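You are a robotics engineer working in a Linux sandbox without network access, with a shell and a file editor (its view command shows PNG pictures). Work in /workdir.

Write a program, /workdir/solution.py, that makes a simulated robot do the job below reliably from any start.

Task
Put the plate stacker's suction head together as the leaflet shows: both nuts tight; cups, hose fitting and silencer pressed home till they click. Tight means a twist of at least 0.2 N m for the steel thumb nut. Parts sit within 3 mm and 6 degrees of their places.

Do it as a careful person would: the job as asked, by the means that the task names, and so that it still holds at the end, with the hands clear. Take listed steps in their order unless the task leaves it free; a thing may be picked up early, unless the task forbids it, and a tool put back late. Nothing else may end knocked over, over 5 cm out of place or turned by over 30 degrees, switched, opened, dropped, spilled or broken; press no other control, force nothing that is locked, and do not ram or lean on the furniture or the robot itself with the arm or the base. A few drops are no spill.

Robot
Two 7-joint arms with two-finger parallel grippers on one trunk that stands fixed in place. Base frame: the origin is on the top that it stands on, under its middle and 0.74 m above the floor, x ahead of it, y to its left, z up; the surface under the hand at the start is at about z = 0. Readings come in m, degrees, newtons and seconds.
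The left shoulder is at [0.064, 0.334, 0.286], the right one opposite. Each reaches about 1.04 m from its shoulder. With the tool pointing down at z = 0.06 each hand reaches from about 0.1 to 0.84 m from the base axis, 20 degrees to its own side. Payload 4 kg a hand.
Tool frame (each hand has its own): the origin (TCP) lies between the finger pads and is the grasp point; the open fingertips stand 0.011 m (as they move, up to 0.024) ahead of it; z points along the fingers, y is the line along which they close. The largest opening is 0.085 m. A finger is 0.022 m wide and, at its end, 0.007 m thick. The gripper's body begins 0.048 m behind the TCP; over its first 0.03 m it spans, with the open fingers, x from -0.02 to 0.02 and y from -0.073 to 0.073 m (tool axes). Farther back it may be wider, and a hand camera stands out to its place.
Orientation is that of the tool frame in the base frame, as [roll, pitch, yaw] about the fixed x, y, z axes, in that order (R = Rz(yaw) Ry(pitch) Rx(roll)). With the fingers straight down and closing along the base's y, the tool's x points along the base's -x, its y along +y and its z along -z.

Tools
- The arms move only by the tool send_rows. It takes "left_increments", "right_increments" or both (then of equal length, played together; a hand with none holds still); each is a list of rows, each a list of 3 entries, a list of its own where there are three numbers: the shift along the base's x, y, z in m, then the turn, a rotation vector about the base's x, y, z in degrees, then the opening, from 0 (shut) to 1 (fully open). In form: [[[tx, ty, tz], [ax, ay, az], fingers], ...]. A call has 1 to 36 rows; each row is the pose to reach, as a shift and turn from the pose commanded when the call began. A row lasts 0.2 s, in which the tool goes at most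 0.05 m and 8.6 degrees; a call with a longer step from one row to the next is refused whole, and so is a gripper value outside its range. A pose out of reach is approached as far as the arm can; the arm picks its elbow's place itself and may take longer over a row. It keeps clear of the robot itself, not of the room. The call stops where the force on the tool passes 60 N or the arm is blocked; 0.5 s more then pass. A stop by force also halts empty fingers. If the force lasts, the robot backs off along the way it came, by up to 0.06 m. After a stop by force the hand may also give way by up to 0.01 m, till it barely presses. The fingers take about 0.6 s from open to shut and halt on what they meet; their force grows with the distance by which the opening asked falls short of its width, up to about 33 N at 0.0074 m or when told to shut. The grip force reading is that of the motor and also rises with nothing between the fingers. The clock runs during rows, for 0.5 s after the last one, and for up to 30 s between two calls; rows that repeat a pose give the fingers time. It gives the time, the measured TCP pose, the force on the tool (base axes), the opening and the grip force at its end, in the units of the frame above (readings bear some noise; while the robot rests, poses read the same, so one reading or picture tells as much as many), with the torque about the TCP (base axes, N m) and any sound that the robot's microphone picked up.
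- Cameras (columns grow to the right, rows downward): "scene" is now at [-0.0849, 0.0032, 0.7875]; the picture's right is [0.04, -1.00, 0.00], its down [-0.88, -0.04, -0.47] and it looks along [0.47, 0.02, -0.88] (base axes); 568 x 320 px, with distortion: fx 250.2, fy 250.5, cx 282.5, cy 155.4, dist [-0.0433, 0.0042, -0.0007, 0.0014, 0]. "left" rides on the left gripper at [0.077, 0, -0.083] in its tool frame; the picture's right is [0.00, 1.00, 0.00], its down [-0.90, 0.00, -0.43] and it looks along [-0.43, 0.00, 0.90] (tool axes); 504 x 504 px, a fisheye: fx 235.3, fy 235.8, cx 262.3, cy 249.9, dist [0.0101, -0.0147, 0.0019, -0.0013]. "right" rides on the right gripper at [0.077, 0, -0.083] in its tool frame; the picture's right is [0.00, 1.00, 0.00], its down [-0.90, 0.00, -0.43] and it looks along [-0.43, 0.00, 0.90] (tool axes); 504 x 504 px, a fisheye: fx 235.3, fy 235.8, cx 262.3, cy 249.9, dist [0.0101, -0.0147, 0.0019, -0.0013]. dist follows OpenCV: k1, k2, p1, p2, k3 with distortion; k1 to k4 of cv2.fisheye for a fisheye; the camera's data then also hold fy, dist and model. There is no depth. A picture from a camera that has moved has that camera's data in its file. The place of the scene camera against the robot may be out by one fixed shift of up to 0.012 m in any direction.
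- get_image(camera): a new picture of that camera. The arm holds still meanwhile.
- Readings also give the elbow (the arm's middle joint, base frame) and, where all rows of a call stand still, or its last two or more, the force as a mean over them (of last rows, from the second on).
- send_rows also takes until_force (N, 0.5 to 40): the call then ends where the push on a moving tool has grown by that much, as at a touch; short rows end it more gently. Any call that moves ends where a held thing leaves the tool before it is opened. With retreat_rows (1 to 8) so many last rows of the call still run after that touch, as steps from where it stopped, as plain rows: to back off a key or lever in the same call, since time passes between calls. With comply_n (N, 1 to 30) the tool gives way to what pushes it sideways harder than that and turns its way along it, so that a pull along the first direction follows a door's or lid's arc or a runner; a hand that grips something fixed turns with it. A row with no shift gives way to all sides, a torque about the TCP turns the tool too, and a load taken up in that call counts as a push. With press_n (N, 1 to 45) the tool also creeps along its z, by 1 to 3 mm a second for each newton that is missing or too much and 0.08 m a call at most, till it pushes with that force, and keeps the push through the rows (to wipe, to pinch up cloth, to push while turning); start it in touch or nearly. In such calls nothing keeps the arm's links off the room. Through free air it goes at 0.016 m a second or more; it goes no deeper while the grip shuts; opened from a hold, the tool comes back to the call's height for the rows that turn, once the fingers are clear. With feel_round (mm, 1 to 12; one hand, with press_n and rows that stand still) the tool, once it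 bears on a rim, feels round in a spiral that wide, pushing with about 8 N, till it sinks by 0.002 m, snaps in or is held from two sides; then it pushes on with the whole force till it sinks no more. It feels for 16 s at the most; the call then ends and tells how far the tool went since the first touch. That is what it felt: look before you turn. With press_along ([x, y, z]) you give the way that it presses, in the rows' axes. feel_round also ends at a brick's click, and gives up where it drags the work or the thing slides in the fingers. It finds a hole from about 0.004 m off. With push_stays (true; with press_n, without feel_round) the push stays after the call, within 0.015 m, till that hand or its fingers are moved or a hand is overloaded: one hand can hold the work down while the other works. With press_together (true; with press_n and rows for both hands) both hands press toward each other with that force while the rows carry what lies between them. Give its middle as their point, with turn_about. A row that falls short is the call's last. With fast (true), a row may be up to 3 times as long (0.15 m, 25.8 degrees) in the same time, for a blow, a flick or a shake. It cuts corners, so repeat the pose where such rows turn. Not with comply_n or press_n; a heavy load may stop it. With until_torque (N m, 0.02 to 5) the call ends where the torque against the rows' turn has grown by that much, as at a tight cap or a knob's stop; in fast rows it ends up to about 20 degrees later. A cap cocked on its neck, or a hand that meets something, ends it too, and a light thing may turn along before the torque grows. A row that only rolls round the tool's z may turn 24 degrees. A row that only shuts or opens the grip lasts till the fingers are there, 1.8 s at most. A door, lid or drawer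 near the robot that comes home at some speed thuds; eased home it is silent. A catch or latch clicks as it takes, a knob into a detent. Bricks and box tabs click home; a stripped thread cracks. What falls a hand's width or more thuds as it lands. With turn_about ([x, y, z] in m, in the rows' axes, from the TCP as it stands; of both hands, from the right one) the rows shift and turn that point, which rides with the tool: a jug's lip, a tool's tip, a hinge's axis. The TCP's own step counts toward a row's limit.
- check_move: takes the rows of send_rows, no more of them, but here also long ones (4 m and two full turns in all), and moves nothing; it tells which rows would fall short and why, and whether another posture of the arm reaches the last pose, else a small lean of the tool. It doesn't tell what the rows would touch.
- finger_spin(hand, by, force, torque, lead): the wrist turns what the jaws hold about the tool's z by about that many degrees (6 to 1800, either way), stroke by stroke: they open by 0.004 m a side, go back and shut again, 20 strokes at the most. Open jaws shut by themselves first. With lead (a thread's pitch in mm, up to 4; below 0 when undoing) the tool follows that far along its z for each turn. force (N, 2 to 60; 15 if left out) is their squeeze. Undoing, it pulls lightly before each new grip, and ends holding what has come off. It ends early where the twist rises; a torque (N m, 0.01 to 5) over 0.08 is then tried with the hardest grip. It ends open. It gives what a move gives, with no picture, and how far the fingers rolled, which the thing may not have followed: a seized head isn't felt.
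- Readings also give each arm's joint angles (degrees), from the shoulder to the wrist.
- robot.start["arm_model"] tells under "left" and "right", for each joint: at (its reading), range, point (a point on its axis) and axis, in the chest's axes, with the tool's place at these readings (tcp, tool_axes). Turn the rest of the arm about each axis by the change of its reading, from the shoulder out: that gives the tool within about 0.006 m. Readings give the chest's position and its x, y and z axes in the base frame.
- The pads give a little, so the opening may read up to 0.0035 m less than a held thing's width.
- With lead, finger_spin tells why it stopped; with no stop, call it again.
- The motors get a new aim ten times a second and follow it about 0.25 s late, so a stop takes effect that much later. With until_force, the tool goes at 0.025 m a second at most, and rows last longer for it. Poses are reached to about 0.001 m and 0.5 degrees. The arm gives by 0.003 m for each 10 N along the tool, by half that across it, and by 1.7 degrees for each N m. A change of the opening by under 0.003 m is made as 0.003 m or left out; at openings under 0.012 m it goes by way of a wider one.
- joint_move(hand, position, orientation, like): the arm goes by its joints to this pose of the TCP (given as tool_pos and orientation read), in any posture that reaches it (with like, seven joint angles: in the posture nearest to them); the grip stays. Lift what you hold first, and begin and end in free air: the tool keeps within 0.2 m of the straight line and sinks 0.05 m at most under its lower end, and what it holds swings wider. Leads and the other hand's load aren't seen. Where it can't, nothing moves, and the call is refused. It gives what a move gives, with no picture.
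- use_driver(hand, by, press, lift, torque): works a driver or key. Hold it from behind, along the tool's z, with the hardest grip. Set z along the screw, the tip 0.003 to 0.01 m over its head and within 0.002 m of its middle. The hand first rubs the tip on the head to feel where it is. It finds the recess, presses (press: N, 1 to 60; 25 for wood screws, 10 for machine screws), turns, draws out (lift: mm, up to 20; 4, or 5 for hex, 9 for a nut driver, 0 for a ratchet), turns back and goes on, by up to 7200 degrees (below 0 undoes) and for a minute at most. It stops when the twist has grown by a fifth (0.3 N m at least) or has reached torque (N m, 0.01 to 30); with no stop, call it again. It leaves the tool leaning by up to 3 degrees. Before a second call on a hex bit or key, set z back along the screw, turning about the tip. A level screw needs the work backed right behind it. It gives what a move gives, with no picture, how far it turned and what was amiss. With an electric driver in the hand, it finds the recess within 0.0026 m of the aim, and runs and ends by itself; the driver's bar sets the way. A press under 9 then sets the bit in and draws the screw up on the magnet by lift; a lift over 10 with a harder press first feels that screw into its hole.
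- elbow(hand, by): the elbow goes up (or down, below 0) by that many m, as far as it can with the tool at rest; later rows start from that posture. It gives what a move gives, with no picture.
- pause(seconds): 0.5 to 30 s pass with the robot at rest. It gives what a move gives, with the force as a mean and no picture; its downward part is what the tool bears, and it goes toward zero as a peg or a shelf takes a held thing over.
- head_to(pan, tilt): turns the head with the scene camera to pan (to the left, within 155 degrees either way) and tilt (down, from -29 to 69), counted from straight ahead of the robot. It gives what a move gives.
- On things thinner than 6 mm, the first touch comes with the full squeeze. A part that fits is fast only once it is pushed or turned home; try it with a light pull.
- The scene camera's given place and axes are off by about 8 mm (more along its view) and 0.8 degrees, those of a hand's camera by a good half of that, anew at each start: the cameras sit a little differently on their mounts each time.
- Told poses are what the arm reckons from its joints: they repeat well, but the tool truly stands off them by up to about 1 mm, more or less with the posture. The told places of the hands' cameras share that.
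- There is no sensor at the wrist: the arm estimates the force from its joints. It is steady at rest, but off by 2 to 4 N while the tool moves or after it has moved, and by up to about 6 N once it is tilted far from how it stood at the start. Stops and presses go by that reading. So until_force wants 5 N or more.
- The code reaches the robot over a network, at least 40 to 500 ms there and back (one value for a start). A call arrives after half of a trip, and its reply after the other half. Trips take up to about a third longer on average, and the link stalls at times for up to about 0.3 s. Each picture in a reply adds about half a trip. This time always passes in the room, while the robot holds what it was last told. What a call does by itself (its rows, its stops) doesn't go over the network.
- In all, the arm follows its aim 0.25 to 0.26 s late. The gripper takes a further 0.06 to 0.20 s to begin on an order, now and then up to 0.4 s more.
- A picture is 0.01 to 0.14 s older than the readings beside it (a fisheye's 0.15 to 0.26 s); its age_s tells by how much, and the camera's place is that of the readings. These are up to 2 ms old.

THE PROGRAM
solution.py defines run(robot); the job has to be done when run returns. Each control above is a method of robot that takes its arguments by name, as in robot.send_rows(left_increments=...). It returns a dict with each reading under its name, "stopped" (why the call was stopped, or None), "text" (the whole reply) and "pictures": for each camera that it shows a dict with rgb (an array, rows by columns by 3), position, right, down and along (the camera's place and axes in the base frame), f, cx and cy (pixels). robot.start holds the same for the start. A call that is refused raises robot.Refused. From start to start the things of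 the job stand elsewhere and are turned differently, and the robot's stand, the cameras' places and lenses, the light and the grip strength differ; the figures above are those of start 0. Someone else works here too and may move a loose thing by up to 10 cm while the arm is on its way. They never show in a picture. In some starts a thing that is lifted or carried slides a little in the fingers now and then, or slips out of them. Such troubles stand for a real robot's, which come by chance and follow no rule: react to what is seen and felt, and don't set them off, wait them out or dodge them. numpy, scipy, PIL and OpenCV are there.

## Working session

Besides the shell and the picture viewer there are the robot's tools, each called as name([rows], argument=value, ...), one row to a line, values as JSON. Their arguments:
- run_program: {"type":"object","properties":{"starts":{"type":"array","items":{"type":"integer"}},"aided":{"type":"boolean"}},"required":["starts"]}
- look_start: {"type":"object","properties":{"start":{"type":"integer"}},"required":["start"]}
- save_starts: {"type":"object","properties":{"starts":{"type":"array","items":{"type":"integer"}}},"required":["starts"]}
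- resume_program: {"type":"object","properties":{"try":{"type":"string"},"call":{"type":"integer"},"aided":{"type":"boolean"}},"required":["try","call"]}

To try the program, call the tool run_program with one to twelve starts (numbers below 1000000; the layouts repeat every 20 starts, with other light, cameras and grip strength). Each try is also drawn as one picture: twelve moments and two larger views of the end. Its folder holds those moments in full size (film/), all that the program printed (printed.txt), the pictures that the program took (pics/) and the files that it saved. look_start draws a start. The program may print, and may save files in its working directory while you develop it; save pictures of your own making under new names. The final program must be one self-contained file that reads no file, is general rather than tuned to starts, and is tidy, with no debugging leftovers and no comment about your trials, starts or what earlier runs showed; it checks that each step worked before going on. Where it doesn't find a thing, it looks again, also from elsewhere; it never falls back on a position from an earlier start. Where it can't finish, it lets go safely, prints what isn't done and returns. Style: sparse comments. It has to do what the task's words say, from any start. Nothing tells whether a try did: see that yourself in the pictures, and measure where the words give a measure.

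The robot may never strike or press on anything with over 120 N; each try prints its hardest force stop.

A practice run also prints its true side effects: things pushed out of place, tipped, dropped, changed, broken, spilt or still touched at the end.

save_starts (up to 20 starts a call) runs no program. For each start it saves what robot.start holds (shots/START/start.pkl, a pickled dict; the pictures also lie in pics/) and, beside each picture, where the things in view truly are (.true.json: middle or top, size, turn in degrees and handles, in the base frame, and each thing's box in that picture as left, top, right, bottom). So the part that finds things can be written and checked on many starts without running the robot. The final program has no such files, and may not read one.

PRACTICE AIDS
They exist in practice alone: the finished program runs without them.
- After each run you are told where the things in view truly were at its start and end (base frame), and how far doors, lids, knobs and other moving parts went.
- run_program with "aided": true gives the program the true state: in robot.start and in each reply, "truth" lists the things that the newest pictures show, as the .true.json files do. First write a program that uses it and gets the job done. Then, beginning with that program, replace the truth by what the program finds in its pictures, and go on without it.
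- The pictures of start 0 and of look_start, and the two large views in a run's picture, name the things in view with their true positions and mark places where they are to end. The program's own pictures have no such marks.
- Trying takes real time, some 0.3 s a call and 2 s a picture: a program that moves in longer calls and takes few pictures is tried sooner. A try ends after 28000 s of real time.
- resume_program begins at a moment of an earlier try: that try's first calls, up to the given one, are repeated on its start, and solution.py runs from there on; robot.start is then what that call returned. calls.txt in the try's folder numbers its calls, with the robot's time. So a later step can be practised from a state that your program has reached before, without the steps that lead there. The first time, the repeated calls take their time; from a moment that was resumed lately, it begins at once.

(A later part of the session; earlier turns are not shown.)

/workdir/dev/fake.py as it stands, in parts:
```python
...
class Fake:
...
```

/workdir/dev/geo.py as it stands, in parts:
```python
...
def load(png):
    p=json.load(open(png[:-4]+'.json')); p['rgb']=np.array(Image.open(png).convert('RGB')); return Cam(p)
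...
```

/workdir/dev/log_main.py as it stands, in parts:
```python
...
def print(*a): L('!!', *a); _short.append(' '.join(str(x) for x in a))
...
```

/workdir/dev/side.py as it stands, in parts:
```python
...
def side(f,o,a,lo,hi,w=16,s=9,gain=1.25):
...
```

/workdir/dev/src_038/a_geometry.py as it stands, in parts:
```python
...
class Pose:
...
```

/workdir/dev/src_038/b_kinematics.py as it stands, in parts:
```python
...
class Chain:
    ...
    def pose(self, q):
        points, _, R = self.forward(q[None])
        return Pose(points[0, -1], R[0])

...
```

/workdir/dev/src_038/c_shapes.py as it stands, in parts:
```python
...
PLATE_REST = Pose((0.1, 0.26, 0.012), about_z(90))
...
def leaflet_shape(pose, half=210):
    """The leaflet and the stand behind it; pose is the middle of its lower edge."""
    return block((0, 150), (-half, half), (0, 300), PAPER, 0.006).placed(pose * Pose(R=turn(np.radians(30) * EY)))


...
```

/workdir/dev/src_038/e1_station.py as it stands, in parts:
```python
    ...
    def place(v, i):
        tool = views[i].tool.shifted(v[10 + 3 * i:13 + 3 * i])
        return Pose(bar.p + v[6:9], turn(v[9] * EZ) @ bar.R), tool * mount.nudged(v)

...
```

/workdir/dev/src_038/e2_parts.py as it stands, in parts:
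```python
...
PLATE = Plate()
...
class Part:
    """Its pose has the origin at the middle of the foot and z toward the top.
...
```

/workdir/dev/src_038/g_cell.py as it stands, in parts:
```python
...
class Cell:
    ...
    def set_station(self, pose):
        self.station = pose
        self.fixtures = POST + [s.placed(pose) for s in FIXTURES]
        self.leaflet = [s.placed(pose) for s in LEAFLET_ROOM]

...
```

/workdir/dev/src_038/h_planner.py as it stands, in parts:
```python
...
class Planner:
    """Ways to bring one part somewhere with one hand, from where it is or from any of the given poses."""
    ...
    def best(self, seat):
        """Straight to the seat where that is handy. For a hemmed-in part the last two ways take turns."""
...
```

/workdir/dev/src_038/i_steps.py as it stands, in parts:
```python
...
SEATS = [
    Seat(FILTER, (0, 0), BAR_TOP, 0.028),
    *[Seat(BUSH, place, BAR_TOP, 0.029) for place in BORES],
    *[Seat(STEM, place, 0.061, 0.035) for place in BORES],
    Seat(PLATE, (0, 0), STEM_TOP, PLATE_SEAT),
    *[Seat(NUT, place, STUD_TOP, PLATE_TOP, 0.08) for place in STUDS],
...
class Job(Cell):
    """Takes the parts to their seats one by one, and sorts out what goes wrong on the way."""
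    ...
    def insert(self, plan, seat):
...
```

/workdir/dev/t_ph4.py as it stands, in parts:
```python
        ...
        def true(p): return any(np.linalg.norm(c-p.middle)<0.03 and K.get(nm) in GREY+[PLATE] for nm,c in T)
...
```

View /tmp/pl.png

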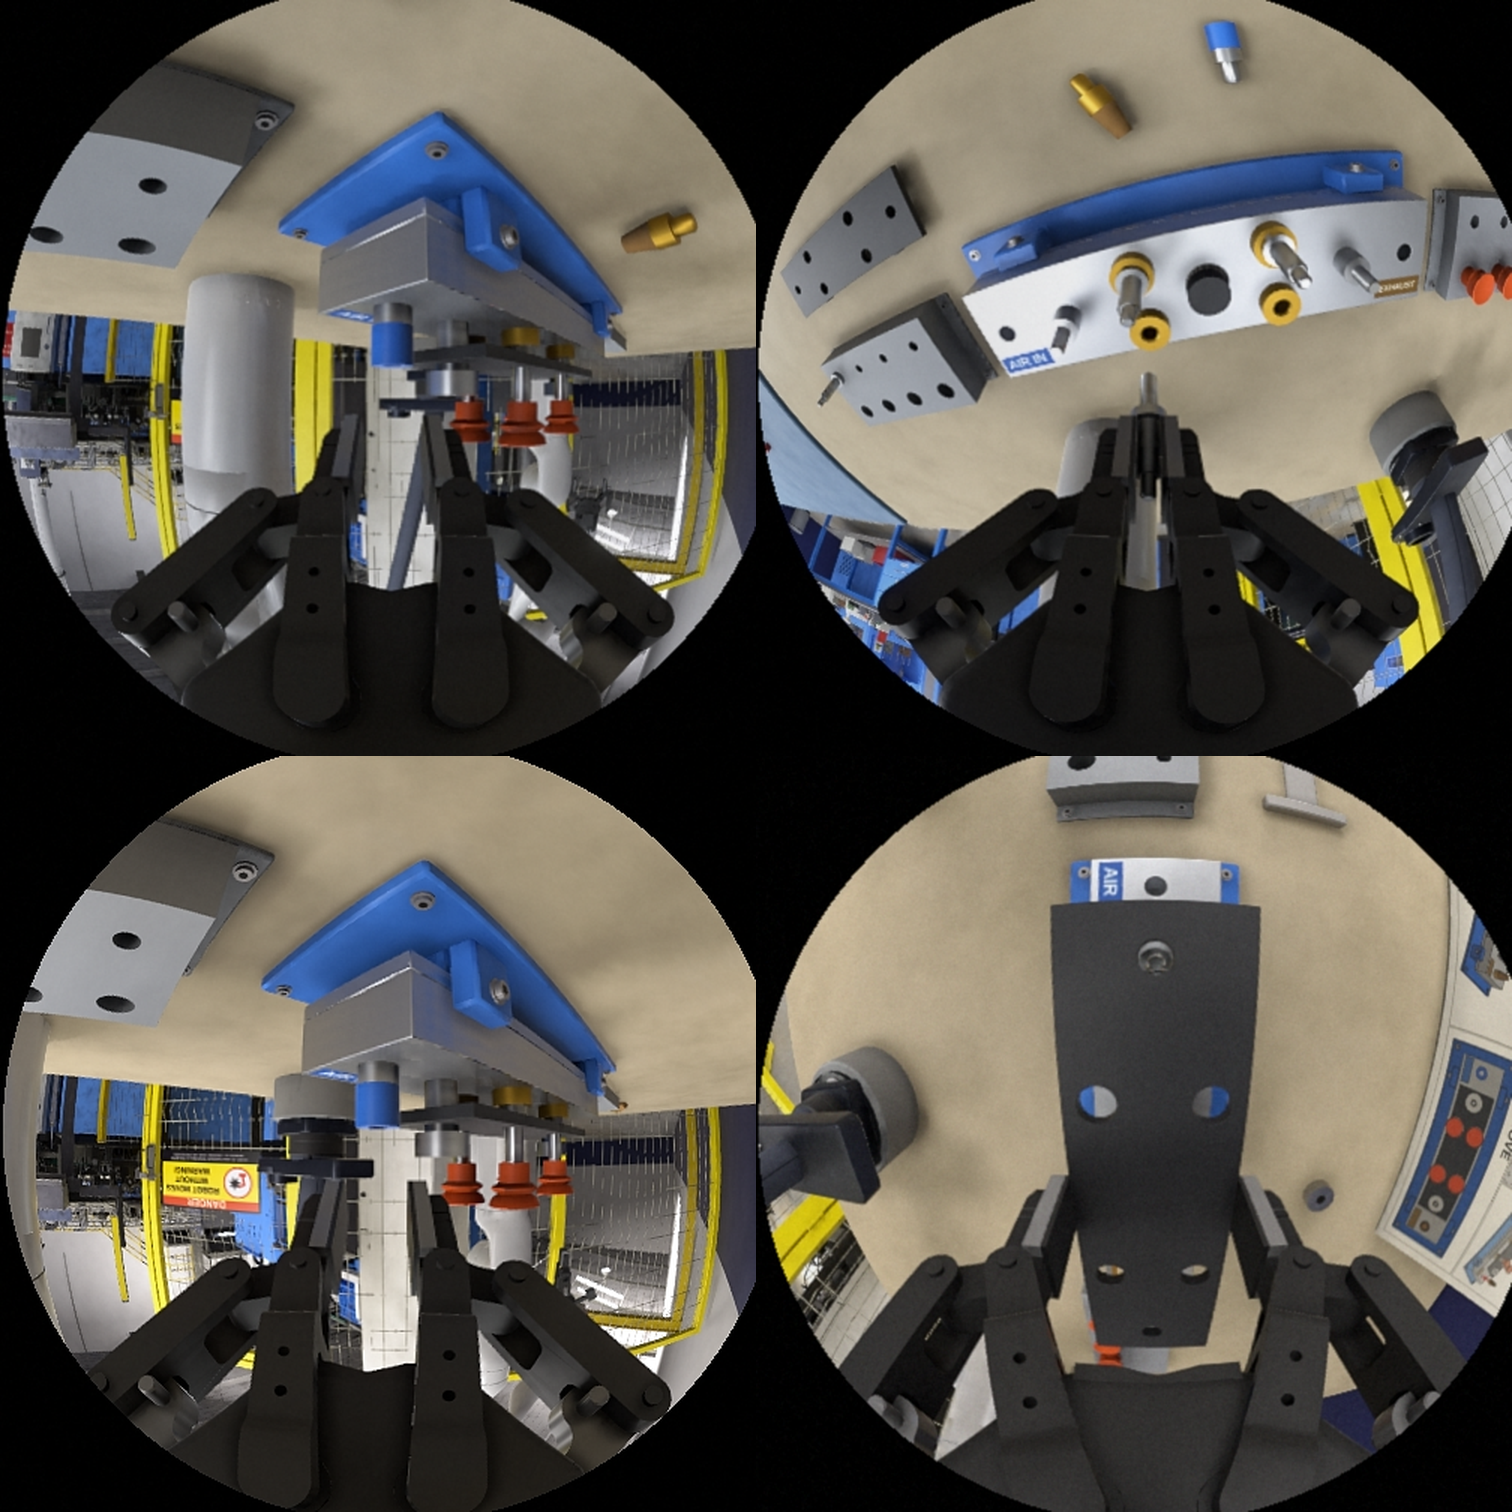

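```bash
cd /workdir && sed -n 1,216p src/g_cell.py; cat dev/kp.py; grep -n "def leaflet_shape" -A12 src/*.py; grep -n "def find_leaflet" -A30 src/*.py
```

```text
# ---------------------------------------------------------------- moving about the station

SWIVELS = (0, 25, -25, 50, -50, 75, -75)


def stack(poses):
    return np.array([pose.p for pose in poses]), np.array([pose.R for pose in poses])


def spread_out(points, p, R):
    return points @ R.transpose(0, 2, 1) + p[:, None]


def apart(point, places):
    return all(np.linalg.norm(point - place) > 0.015 for place in places)


def between(a, b, step, joints=7):
    return np.linspace(a, b, int(np.abs(b - a)[:joints].max() / step) + 2)


class Cell:
    """Both arms, what stands around them, and moves that keep clear of it."""

    def __init__(self, robot):
        self.robot = robot
        self.arms = [Arm(robot, 'left'), Arm(robot, 'right')]
        self.station = self.plate = None
        self.fixtures = POST + UNSEEN
        self.leaflet, self.shadow = [], []
        self.parts, self.views = [], []
        self.failed, self.cleared, self.viewpoints = [], [], []
        self.chance = np.random.default_rng(0)

    def other(self, arm):
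        return self.arms[arm is self.arms[0]]

    def scenery(self, but=()):
        parts = [shape for part in self.parts if part not in but for shape in part.shapes()]
        return self.fixtures + self.leaflet + self.shadow + parts

    def obstacles(self, arm, but=()):
        rival = self.other(arm)
        return self.scenery(but) + [rival.column(), rival.upright()]

    def loose(self, kind=None):
        return [part for part in self.parts if not part.fixed and kind in (None, part.kind)]

    def unlisted(self, kind, sure=False):
        """How many parts of the kind are not listed, or not listed as sure."""
        return STOCK[kind] - sum(part.kind is kind and (part.sure or not sure) for part in self.parts)

    def is_new(self, part):
        return apart(part.middle, self.cleared) and all(
            shape.distance(part.middle) > (0.3 * part.kind.size if other.kind is part.kind else 0.002)
            for other in self.parts for shape in other.shapes())

    def observe(self, view):
        """Brings the list of loose parts up to date with a new picture."""
        appraise(view, self.scenery(self.loose()))
        self.views = [view] + self.views[:19]
        for part in self.loose():
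            gain = verdict(view, part)
            far = np.linalg.norm(part.middle - view.cam.p) / part.range
            if gain is not None and (gain < -1.2 if part.sure else gain < -0.3 or far < (1.1 if gain < 0.8 else 0.9)):
                self.parts.remove(part)
                if gain > -1.5:
                    self.recognise(unit(part.middle - view.cam.p), ALIKE[part.kind])
        for ray, area, shares in blobs(view, self.loose()):
            self.recognise(ray, likely_kinds(area, shares))

    def recognise(self, ray, kinds):
        odds = {kind: 1 if self.unlisted(kind) > 0 else 0.5 for kind in kinds if self.unlisted(kind, sure=True) > 0}
        part = identify(self.views, ray, odds, self.scenery(self.loose()), self.loose())
        if part and (verdict(self.views[0], part) or 0) > 0.8 and self.is_new(part):
            self.parts.append(part)

    def limb_gap(self, arm, q, shapes):
        points = arm.chain.forward(q)[0]
        return clearance(shapes + [BEHIND_POST], *limb_spheres(points), enough=0.06)

    def postures(self, arm, poses, rises, near=None):
        """For each pose the best joint angles at the last of the rises above it, and their cost."""
        chain, (p, R) = arm.chain, stack(poses)
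        q, good = chain.postures(p, R, SWIVELS)
        n = q.shape[1]
        q, good, p, R = q.reshape(-1, 7), good.ravel(), np.repeat(p, n, 0), np.repeat(R, n, 0)
        good &= q[:, 0] * arm.outward > np.radians(-80)
        cost = np.where(good, 0.5 * np.abs(q[:, 2]) + 0.15 * np.abs(q[:, 4]) + 0.3 * (q[:, 5] < 0), np.inf)
        shapes = self.fixtures + self.leaflet + [self.other(arm).column(), self.other(arm).upright()]
        for rise in (0, *rises):
            i = np.flatnonzero(np.isfinite(cost) & (chain.margins(q).min(1) > 0))
            if not len(i):
                return q[::n], np.full(len(poses), np.inf)
            q[i], reached = chain.track(q[i], p[i] + rise * EZ, R[i])
            margin, gap = chain.margins(q[i]), self.limb_gap(arm, q[i], shapes)
            penalty = (np.maximum(1 - margin / (25, 15, 25, 10, 25, 15, 25), 0) ** 2).sum(1) + (0.06 - gap) * 10
            good = reached & (margin > (6, 6, 6, 1.5, 6, 4, 6)).all(1) & (gap > 0.01)
            cost, before = np.full(len(q), np.inf), cost
            cost[i] = np.where(good, before[i] + penalty / (1 + len(rises)), np.inf)
        cost += 0.12 * np.abs(q - (arm.q if near is None else near)).max(1)
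        best = cost.reshape(-1, n).argmin(1) + n * np.arange(len(poses))
        return q[best], cost[best]

    def gaps(self, arm, q):
        """How far the arm and its load stay from all else in each of the postures."""
        points, _, R = arm.chain.forward(q)
        shapes = self.scenery() + self.other(arm).shapes()
        local, radii = arm.spheres()
        hand = clearance(shapes + [arm.column()], spread_out(local, points[:, -1], R), radii)
        return np.minimum(hand, self.limb_gap(arm, q, shapes))

    def detours(self, arm, q, scatter):
        """Postures around q through which a way may lead: higher up, tucked in, swung aside and scattered."""
        chain, rises = arm.chain, np.array([0.05, 0.12, 0.22])[:, None]
        pose = chain.pose(q)
        higher = chain.track(np.tile(q, (3, 1)), pose.p + rises * EZ, np.tile(pose.R, (3, 1, 1)), 6)[0]
        tucked = np.r_[q[0], np.radians([-5, 0, 95, 0, 90]), q[6]]
        swung = [p + np.radians([pan, 0, 0, 0, 0, 0, 0]) for p in (*higher, tucked) for pan in (0, 20, -20, 50, -50)]
        toward = np.linspace(q, tucked, scatter)
        swung += list(toward + self.chance.normal(0, (0.1, 0.1, 0.2, 0.2, 0.2, 0.2, 0.1), toward.shape))
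        swung = np.clip(swung, chain.low + 0.04, chain.high - 0.04)
        return swung[self.gaps(arm, swung) > 0.012]

    def waypoints(self, arm, goal, scatter=0):
        """The shortest clear way to a posture, in pieces that the robot will not bend much."""
        nodes = np.vstack([arm.q, goal, self.detours(arm, arm.q, scatter), self.detours(arm, goal, scatter)])
        lengths = np.linalg.norm((nodes[:, None] - nodes) * (1, 1, 1, 1, 0.5, 0.5, 0.3), axis=-1) + 0.2
        needs = np.minimum(self.gaps(arm, nodes) - 0.002, 0.009 if scatter else 0.02)

        @functools.cache
        def clear(i, k):
            return self.gaps(arm, between(nodes[i], nodes[k], 0.04)).min() >= min(needs[i], max(needs[k], 0))

        while True:
            before, way = dijkstra(lengths, indices=0, return_predecessors=True)[1], [1]
            if before[1] < 0 and not scatter:
                return self.waypoints(arm, goal, scatter=40)
            if before[1] < 0:
                raise Trouble(f'there is no clear way for the {arm.side} arm')
            while way[0]:
                way.insert(0, before[way[0]])
            blocked = next((leg for leg in zip(way, way[1:]) if not clear(*leg)), None)
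            if not blocked:
                return [q for i, k in zip(way, way[1:]) for q in between(nodes[i], nodes[k], 1.1, 6)[1:]]
            lengths[blocked] = np.inf

    def travel(self, arm, goal):
        """Goes by the joints to a posture in free air, after the other arm has made way."""
        if not self.other(arm).parked:
            self.park(self.other(arm))
        self.follow(arm, goal)

    def follow(self, arm, goal):
        """Where the robot refuses a joint move, a piece of the same way is gone in rows."""
        for _ in range(10):
            try:
                for q in self.waypoints(arm, goal):
                    if arm.swing(q)['stopped']:
                        raise Trouble(arm.reply['stopped'])
                return
            except Refusal:
                away = arm.told.inv() * arm.chain.pose(q)
                close = np.linalg.norm(away.p) < 0.1 and np.linalg.norm(rotvec(away.R)) < 0.3
                share = 1 if close else min(1, 0.3 / np.abs(q - arm.q).max())
                if arm.line(arm.chain.pose(arm.q + (q - arm.q) * share), 0.015)['stopped']:
                    raise Trouble(arm.reply['stopped']) from None
                if share == 1 and np.allclose(q, goal):
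                    return
        raise Trouble(f'the {arm.side} arm does not get there')

    def park(self, arm):
        self.follow(arm, np.r_[np.radians([85 * arm.outward, 0, 0, 100, 0, 80]), np.clip(arm.q[6], -2.6, 2.6)])
        arm.parked = True

    def look(self, arm):
        """A picture from the arm's camera at rest."""
        picture = self.robot.get_image(camera=arm.side)['pictures'][arm.side]
        own = [s.placed(arm.pose) for s in sum(gripper_shapes(arm.width), [])]
        body = own + [arm.column()] + self.other(arm).shapes()
        return View(picture, arm.pose * arm.mount, arm.pose, arm.width, body)

    def vantage(self, arm, point, distance, avoid, slant):
        """A posture from which the camera sees the point at that slant, and not from the places to avoid."""
        poses, costs = [], []
        for yaw, tilt, aside in itertools.product(range(0, 360, 30), (-25, -10, 5, 20), (0.0, 0.35)):
            R = attitude(yaw, tilt)
            ray = R @ turn(aside * EY) @ arm.mount.axis
            poses.append(Pose(point - distance * ray - R @ arm.mount.p, R))
            same = sum(max(0.0, 1 - angle(ray, point - place) / (30 + slant)) for place in avoid)
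            costs.append(((angle(ray, -EZ) - slant) / (40 - slant / 2)) ** 2 + 0.3 * aside + abs(tilt) / 150 + 2 * same)
        p, R = stack(poses)
        shapes = self.obstacles(arm) + [arm.column()]
        local, radii = arm.spheres(0.085)
        free = clearance(shapes, spread_out(local, p, R), radii) > 0.02
        back = unit(p + R @ arm.mount.p - point)
        screens = self.fixtures + [arm.column(), self.other(arm).column(), self.other(arm).upright()]
        blocked = sum(np.any([s.hit(point + 0.02 * d + 0.012 * EZ, back) < distance for s in screens], 0)
                      for d in (EX, -EX, EY, -EY))
        q, cost = self.postures(arm, poses, ())
        cost = np.where(free, cost + costs + 0.4 * blocked, np.inf)
        return q[cost.argmin()], cost.min()

    def look_at(self, point, distance, avoid=(), slant=0):
        options = [(*self.vantage(arm, point, distance, avoid, slant), arm) for arm in self.arms if not arm.held]
        for q, cost, arm in sorted(options, key=lambda option: option[1] + 0.5 * option[2].parked):
            if np.isfinite(cost):
                with contextlib.suppress(Trouble):
                    self.travel(arm, q)
                    if arm.width < 0.08:
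                        arm.set_width(0.085)
                    return self.look(arm)
        return None

import sys; sys.path.insert(0,'/workdir/dev')
from fake import *
K={k.name:k for k in (FILTER,BUSH,STEM,NUT,CUP,FITTING,SILENCER,PLATE)}
def keep(run): return {k['pic']:k for k in pickle.load(open(f'/workdir/runs/{run}/keep.pkl','rb'))}
def view_of(k):
    w=View(k['picture'],Pose(*k['cam']),Pose(*k['tool']),k['width'],[Shape(Pose(p,R),h,round=r) for p,R,h,r in k['robot']]); w.raw=k['picture']['rgb']; w.truth=k['truth']; return w
def leaflet_of(run,c):
    import os
    f=f'/tmp/cases/leaflet_{run}.p'
    if not os.path.exists(f):
        ks=keep(run); lf=find_leaflet([appraise(view_of(ks[n]),c.fixtures) for n in [n for n in sorted(ks) if n>=10 and not ks[n]['held']][:30]],c.station); pickle.dump((lf.p,lf.R),open(f,'wb'))
    return [leaflet_shape(Pose(*pickle.load(open(f,"rb"))))]
def job_of(run,k):
    c=Job(Fake(int(run.split('start')[1])%20)); c.set_station(Pose(*k['station'])); c.leaflet=[Shape(Pose(p,R),h,PAPER,pad=0.006) for p,R,h in k['leaflet']] if 'leaflet' in k else leaflet_of(run,c)
    if (k.get('seat') or 0)<9: c.shadow=[PLATE_SHADOW.placed(c.station)]
    for n,p,R,f in k['parts']:
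        c.parts.append(Part(K[n],Pose(p,R))); c.parts[-1].fixed=f
    for a in c.arms:
        a.q=np.radians([85*np.sign(a.chain.foot[1])*a.chain.signs[0],0,0,100,0,80,0]); a.told=a.aim=a.chain.pose(a.q); a.parked=True
    return c
def overlay(w,parts,scale=1,colour=(0,255,0),im=None,shapes=()):
    im=cv2.resize(np.ascontiguousarray(w.raw),None,fx=scale,fy=scale,interpolation=cv2.INTER_CUBIC) if im is None else im
    for p in parts:
        pts,_=part_edges(w,p.kind,p.pose,shapes)
        for u in w.project(p.pose(pts)): cv2.circle(im,tuple(int(a) for a in (u+.5)*scale),1,colour,-1)
    return im
def cut(im,w,point,scale,half):
    u=np.clip(((w.project(point)+.5)*scale).astype(int),0,len(im)-1); im=np.pad(im,((half,half),(half,half),(0,0))); return im[u[1]:u[1]+2*half,u[0]:u[0]+2*half][::-1,::-1]
def save(ims,cols):
    from PIL import Image
    ims=list(ims); ims+=[ims[0]*0]*(-len(ims)%cols)
    Image.fromarray(np.vstack([np.hstack(ims[i:i+cols]) for i in range(0,len(ims),cols)])).save('/tmp/m.png')
src/c_shapes.py:160:def leaflet_shape(pose, half=210):
src/c_shapes.py-161-    """The leaflet and the stand behind it; pose is the middle of its lower edge."""
src/c_shapes.py-162-    return block((0, 150), (-half, half), (0, 300), PAPER, 0.006).placed(pose * Pose(R=turn(np.radians(30) * EY)))
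src/c_shapes.py-163-
src/c_shapes.py-164-
src/c_shapes.py-165-LEAFLET_ROOM = [leaflet_shape(Pose((0.125, 0, 0)), 450), block((275, 475), (-450, 450), (0, 265), PAPER)]
src/e3_sight.py:387:def find_leaflet(views, station):
src/e3_sight.py-388-    """The middle of the leaflet's lower edge: there is table in front of it and beside it, but not on it."""
src/e3_sight.py-389-    slope = turn(np.radians(30) * EY)
src/e3_sight.py-390-    edge = [(0, y, 0.004) for y in np.linspace(-0.2, 0.2, 21)]
src/e3_sight.py-391-    sides = np.array([(0, y, z) for y in (-0.21, 0.21) for z in np.linspace(0.01, 0.08, 8)])
src/e3_sight.py-392-    inner = np.vstack([np.add(edge, 0.004 * EZ), sides * (1, 0.975, 1)]) @ slope.T
src/e3_sight.py-393-    outer = np.vstack([np.add(edge, -0.008 * EX), (sides * (1, 1.025, 1)) @ slope.T])
src/e3_sight.py-394-    pose, best = station * Pose((0.23, 0, 0)), 0.0
src/e3_sight.py-395-    wide = np.array([shift for shift in grid(0.224, 0.008) if abs(shift[0]) < 0.125]) @ station.R.T
src/e3_sight.py-396-    for shifts, yaws in ((wide, range(-16, 17, 2)), (grid(0.008, 0.002), (-1, -0.5, 0, 0.5, 1))):
src/e3_sight.py-397-        scores = np.zeros((len(yaws), len(shifts)))
src/e3_sight.py-398-        for view, (i, yaw) in itertools.product(views, enumerate(yaws)):
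src/e3_sight.py-399-            turned = Pose(pose.p, about_z(yaw) @ pose.R)
src/e3_sight.py-400-            table = np.float32(view.table) * (view.depth > 0.12) * (view.depth < 2)
src/e3_sight.py-401-            clear = np.float32(view.depth > 0.12)
src/e3_sight.py-402-            a, b = (view.project(turned(points) + shifts[:, None]) for points in (outer, inner))
src/e3_sight.py-403-            scores[i] += ((sample(table, a) - sample(table, b)) * sample(clear, a) * sample(clear, b)).sum(1)
src/e3_sight.py-404-        i, k = np.unravel_index(scores.argmax(), scores.shape)
src/e3_sight.py-405-        pose, best = Pose(pose.p + shifts[k], about_z(yaws[i]) @ pose.R), scores.max()
src/e3_sight.py-406-    return pose if best > 25 else None
```

```bash
cd /workdir && sed -n 1,75p src/f_arm.py; sed -n '/def seating_grasps/,/def [a-z]*(/p' src/e2_parts.py | head -50; sed -n '/def seating_grasps/,+22p' src/e2_parts.py
```

```text
# ---------------------------------------------------------------- one arm

class Arm:
    """Poses are in the frame of the measured station; bias leads from the arm's own readings to it.

    held is the part in the hand, with its pose in the tool's frame.
    """

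    def __init__(self, robot, side):
        self.robot, self.side = robot, side
        self.chain = Chain(robot.start['arm_model'][side], np.array(robot.start['chest position']))
        self.outward = np.sign(self.chain.foot[1]) * self.chain.signs[0]
        self.bias = np.zeros(3)
        self.read(robot.start)
        self.aim, self.grip = self.told, 1.0
        self.mount = Pose(CAMERA_AT, (self.told.inv() * camera_pose(robot.start['pictures'][side])).R)
        self.held, self.parked, self.snapped = None, False, False

    def read(self, reply):
        def of(name):
            return reply[f'{self.side}_{name}']
        self.reply = reply
        self.told = Pose(of('tool_pos'), Rotation.from_euler('xyz', of('orientation'), degrees=True).as_matrix())
        self.q = np.radians(of('joint angles'))
        self.width = of('grip_width')

    @property
    def pose(self):
        return self.told.shifted(self.bias)

    @property
    def goal(self):
        return self.aim.shifted(self.bias)

    def call(self, control, aim, **arguments):
        try:
            reply = getattr(self.robot, control)(**arguments)
        except self.robot.Refused as refusal:
            raise Refusal(f'{control} was refused: {refusal}') from None
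        self.read(reply)
        self.parked = False
        self.snapped |= 'snap' in str(reply.get('heard'))
        astray = aim is None or reply['stopped'] or any('out of reach' in key for key in reply)
        self.aim = self.told if astray else aim
        if self.held and (self.width < 0.004 or 'left the tool' in str(reply['stopped'])):
            self.held = None
            raise Trouble('it slipped out of the fingers')
        return reply

    def rows(self, goal, step):
        shift, twist = goal.p - self.goal.p, np.degrees(rotvec(goal.R @ self.aim.R.T))
        n = int(np.clip(np.ceil(max(np.linalg.norm(shift) / step, np.linalg.norm(twist) / 6)), 1, 30))
        return [[(shift * k / n).tolist(), (twist * k / n).tolist(), self.grip] for k in range(1, n + 1)]

    def line(self, goal, step=0.025, hold=0, **options):
        rows = self.rows(goal, step)
        aim = None if 'press_n' in options else goal.shifted(-self.bias)
        return self.call('send_rows', aim, **{f'{self.side}_increments': rows + rows[-1:] * hold}, **options)

    def descend(self, goal, force=8, step=0.003):
        """Goes on till it bears on something; returns how far above the goal that was."""
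        self.line(goal, step, until_force=force)
        return self.pose.p[2] - goal.p[2]

    def press(self, force):
        return self.line(self.goal, hold=4, press_n=force, press_along=[0, 0, -1])

    def rise(self, height):
        return self.line(self.goal.shifted(height * EZ), 0.012)

    def set_width(self, width):
        self.grip = float(np.clip(width / 0.085, 0, 1))
        return self.line(self.goal)
    def seating_grasps(self):
        """Per tilt a list of grasps across the zone, best first. Some have to let go short of the seat."""
        choices, span = [], np.ptp(self.zone)
        for tilt in self.tilts:
            found = []
            for x, depth in itertools.product(range(-10, 11, 2), range(15)):
                grasp = Grasp(tool_at(attitude(0, tilt), self.zone.mean(), self.width, x, depth), self.width)
                contact = between_pads(grasp.tool, self.width, np.linspace(*self.zone, 40)).mean() * span
                grasp.short = max(0.0, self.sunk + 0.0012 - grasp.low)
                grasp.cost = ((tilt / 50) ** 2 * (1 if tilt > 0 else 1.6) + abs(tilt) / 50 + abs(x) / 20 + depth / 1000
                              + grasp.short / 0.008 + 2 * (1 - min(1.0, contact / min(span - 0.002, 0.018))))
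                firm = contact > min(0.007, 0.7 * span)
                if firm and grasp.low > self.floor and grasp.short <= max(0.6 * self.sunk, 0):
                    found.append(grasp)
            choices.append(sorted(found, key=lambda grasp: grasp.cost))
        return choices

    @functools.cache
    def staging_grasps(self):
        """Lists of grasps anywhere across the part or on its ends, for setting it down again."""
        choices, heights = [], np.arange(0.0005, self.length, 0.001)
        radii = np.interp(heights, self.outline[:, 1], self.outline[:, 0])
        skin = np.vstack([circle(z * EZ, r, 24)[0] for r, z in zip(radii, heights)])
        for tilt, height in itertools.product((0, *range(30, 151, 15), *range(-30, -151, -30)), heights[3::4]):
            R, found = attitude(0, tilt), []
            for x, depth in itertools.product((0, 6, -6) if self.length < 0.025 else (0,), range(10, 0, -1)):
                held = radii[between_pads(tool_at(R, height, self.width, x, depth), self.width, heights)]
                contact, width = (held > held.max() - 0.001 - self.give).sum(), 2 * held.max()
                tool = tool_at(R, height, width, x, depth)
                aside, across, ahead = tool.local(skin).T
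                widest = across[(np.abs(aside) < 0.0118) & (ahead < fingertip(width) + 0.0008)].max()
                if contact > 5 and widest < width / 2 + 0.0006 + self.give:
                    cost = (2 * (1 - min(1.0, contact / 9)) + 100 * (self.width - width)
                            + 20 * abs(height - self.zone.mean()))
                    found.append(Grasp(tool, width, max(cost, 0) + 0.01 * abs(depth - 6) + 0.04 * abs(x)))
            choices.append(sorted(found, key=lambda grasp: grasp.cost))
        for x in (0, 6, -6):
            R = attitude(0, 90) @ about_z(90)
            tools = [tool_at(R, self.length / 2, self.length, x, depth) for depth in range(8, 1, -1)]
            choices.append([Grasp(tool, self.length, 1.2 + abs(x) / 10) for tool in tools])
        return choices


class Plate(Kind):
    rolls = (0, 180)

    def __init__(self):
        super().__init__('keeper plate', [(28, 0, STEEL), (28, 6, STEEL)], zone=(0, 6), width=56, sunk=-8, tilts=(0,))
        self.body = self.core = [block((-94, 94), (-28, 28), (0, 6), DARK)]
        self.pieces = np.array([block((x, x + 47), (-28, 28), (0, 6)).surface(1) for x in range(-94, 94, 47)])
    def seating_grasps(self):
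        """Per tilt a list of grasps across the zone, best first. Some have to let go short of the seat."""
        choices, span = [], np.ptp(self.zone)
        for tilt in self.tilts:
            found = []
            for x, depth in itertools.product(range(-10, 11, 2), range(15)):
                grasp = Grasp(tool_at(attitude(0, tilt), self.zone.mean(), self.width, x, depth), self.width)
                contact = between_pads(grasp.tool, self.width, np.linspace(*self.zone, 40)).mean() * span
                grasp.short = max(0.0, self.sunk + 0.0012 - grasp.low)
                grasp.cost = ((tilt / 50) ** 2 * (1 if tilt > 0 else 1.6) + abs(tilt) / 50 + abs(x) / 20 + depth / 1000
                              + grasp.short / 0.008 + 2 * (1 - min(1.0, contact / min(span - 0.002, 0.018))))
                firm = contact > min(0.007, 0.7 * span)
                if firm and grasp.low > self.floor and grasp.short <= max(0.6 * self.sunk, 0):
                    found.append(grasp)
            choices.append(sorted(found, key=lambda grasp: grasp.cost))
        return choices

    @functools.cache
    def staging_grasps(self):
        """Lists of grasps anywhere across the part or on its ends, for setting it down again."""
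        choices, heights = [], np.arange(0.0005, self.length, 0.001)
        radii = np.interp(heights, self.outline[:, 1], self.outline[:, 0])
        skin = np.vstack([circle(z * EZ, r, 24)[0] for r, z in zip(radii, heights)])
```

```bash
cd /workdir && cat dev/fake.py | head -50; cat > dev/t_flip.py <<'EOF'
import os
os.environ['OMP_NUM_THREADS']='1'; os.environ['OPENBLAS_NUM_THREADS']='1'
import sys,glob,json; sys.path.insert(0,'/workdir/dev')
from kp import *
for s in range(20):
    t=[t for f in glob.glob(f'/workdir/shots/{s}/pics/*.true.json') for t in (lambda d: d if isinstance(d,list) else d.get('things',d.get('truth',[])))(json.load(open(f))) if t['name']=='keeper plate']
    if not t: print(s,'no plate'); continue
    st=Pose((t[0]['centre'][0]-0.1,t[0]['centre'][1]-0.26,0))
    out=[]
    for lx in (0.17,0.2,0.26):
      for busy in (0,1):
        c=Job(Fake(s)); c.set_station(st); c.leaflet=[leaflet_shape(st*Pose((lx,0,0)))]
        for seat in SEATS[:9]:
            c.parts.append(Part(seat.kind,st*seat.home,True)); c.parts[-1].fixed=True
        plate=Part(PLATE,st*PLATE_REST,True); c.parts.append(plate)
        for a in c.arms:
            a.q=np.radians([85*a.outward,0,0,100,0,80,(0,140)[busy]]); a.told=a.aim=a.chain.pose(a.q); a.parked=True
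        c.arms[busy].parked=False
        p=Planner(c,plate).best(SEATS[9])
        out.append('none' if not p else f"{p.aim[:2]} {p.arm.side[0]} {p.cost:4.1f} {'FLIP' if p.pick.part.R[:,0]@p.place.part.R[:,0]<0 else '    '}")
    print(f'{s:2}',st.p[:2].round(2),' | '.join(out),flush=True)
EOF
time python dev/t_flip.py
```

```text
import sys,pickle,numpy as np,time
sys.path.insert(0,'/workdir'); sys.path.insert(0,'/workdir/dev')
from solution import *
class Fake:
    Refused=RuntimeError
    def __init__(s,n): s.start=pickle.load(open(f'/workdir/shots/{n}/start.pkl','rb'))
def cell(n,xy):
    c=Cell(Fake(n)); c.set_station(Pose((*xy,0))); return c
from builtins import print
 0 [ 0.29 -0.14] se l  0.3      | se r  0.4      | se l  0.3      | se r  0.4      | se l  0.3      | se r  0.4     
 1 [ 0.29 -0.24] se l  0.4      | se r  0.5      | se l  0.4      | se r  0.5      | se l  0.4      | se r  0.5     
 2 [0.29 0.06] se l  0.3      | se l  0.7      | se l  0.3      | se l  0.7      | se l  0.3      | se l  0.7     
 3 [ 0.29 -0.14] se l  0.3      | se r  0.4      | se l  0.3      | se r  0.4      | se l  0.3      | se r  0.4     
 4 [0.29 0.06] se l  0.3      | se l  0.7      | se l  0.3      | se l  0.7      | se l  0.3      | se l  0.7     
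 5 [0.29 0.06] se l  0.3      | se l  0.7      | se l  0.3      | se l  0.7      | se l  0.3      | se l  0.7     
 6 [0.24 0.01] se l  0.3      | se r  0.4      | se l  0.3      | se r  0.4      | se l  0.3      | se r  0.4     
 7 [ 0.19 -0.24] se l  0.9      | se l  1.3      | se l  0.9      | se l  1.3      | se l  0.9      | se l  1.3     
 8 [0.24 0.01] se l  0.3      | se r  0.4      | se l  0.3      | se r  0.4      | se l  0.3      | se r  0.4     
 9 [ 0.29 -0.19] se l  0.3      | se r  0.4      | se l  0.3      | se r  0.4      | se l  0.3      | se r  0.4     
10 [ 0.24 -0.09] se l  0.3      | se r  0.4      | se l  0.3      | se r  0.4      | se l  0.3      | se r  0.4     
11 [0.24 0.01] se l  0.3      | se r  0.4      | se l  0.3      | se r  0.4      | se l  0.3      | se r  0.4     
12 [ 0.29 -0.04] se l  0.3      | se r  0.4      | se l  0.3      | se r  0.4      | se l  0.3      | se r  0.4     
13 [ 0.29 -0.04] se l  0.3      | se r  0.4      | se l  0.3      | se r  0.4      | se l  0.3      | se r  0.4     
14 [ 0.29 -0.14] se l  0.3      | se r  0.4      | se l  0.3      | se r  0.4      | se l  0.3      | se r  0.4     
15 [ 0.24 -0.09] se l  0.3      | se r  0.4      | se l  0.3      | se r  0.4      | se l  0.3      | se r  0.4     
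16 [ 0.29 -0.04] se l  0.3      | se r  0.4      | se l  0.3      | se r  0.4      | se l  0.3      | se r  0.4     
17 [0.24 0.11] se l  0.3      | se l  0.7      | se l  0.3      | se l  0.7      | se l  0.3      | se l  0.7     
18 [0.24 0.21] se l  1.5 FLIP | se l  1.9      | se l  1.5 FLIP | se l  1.9      | se l  1.5 FLIP | se l  1.9     
19 [ 0.29 -0.24] se l  0.4      | se r  0.5      | se l  0.4      | se r  0.5      | se l  0.4      | se r  0.5     
real	0m7.894s
user	0m7.623s
sys	0m0.108s
```

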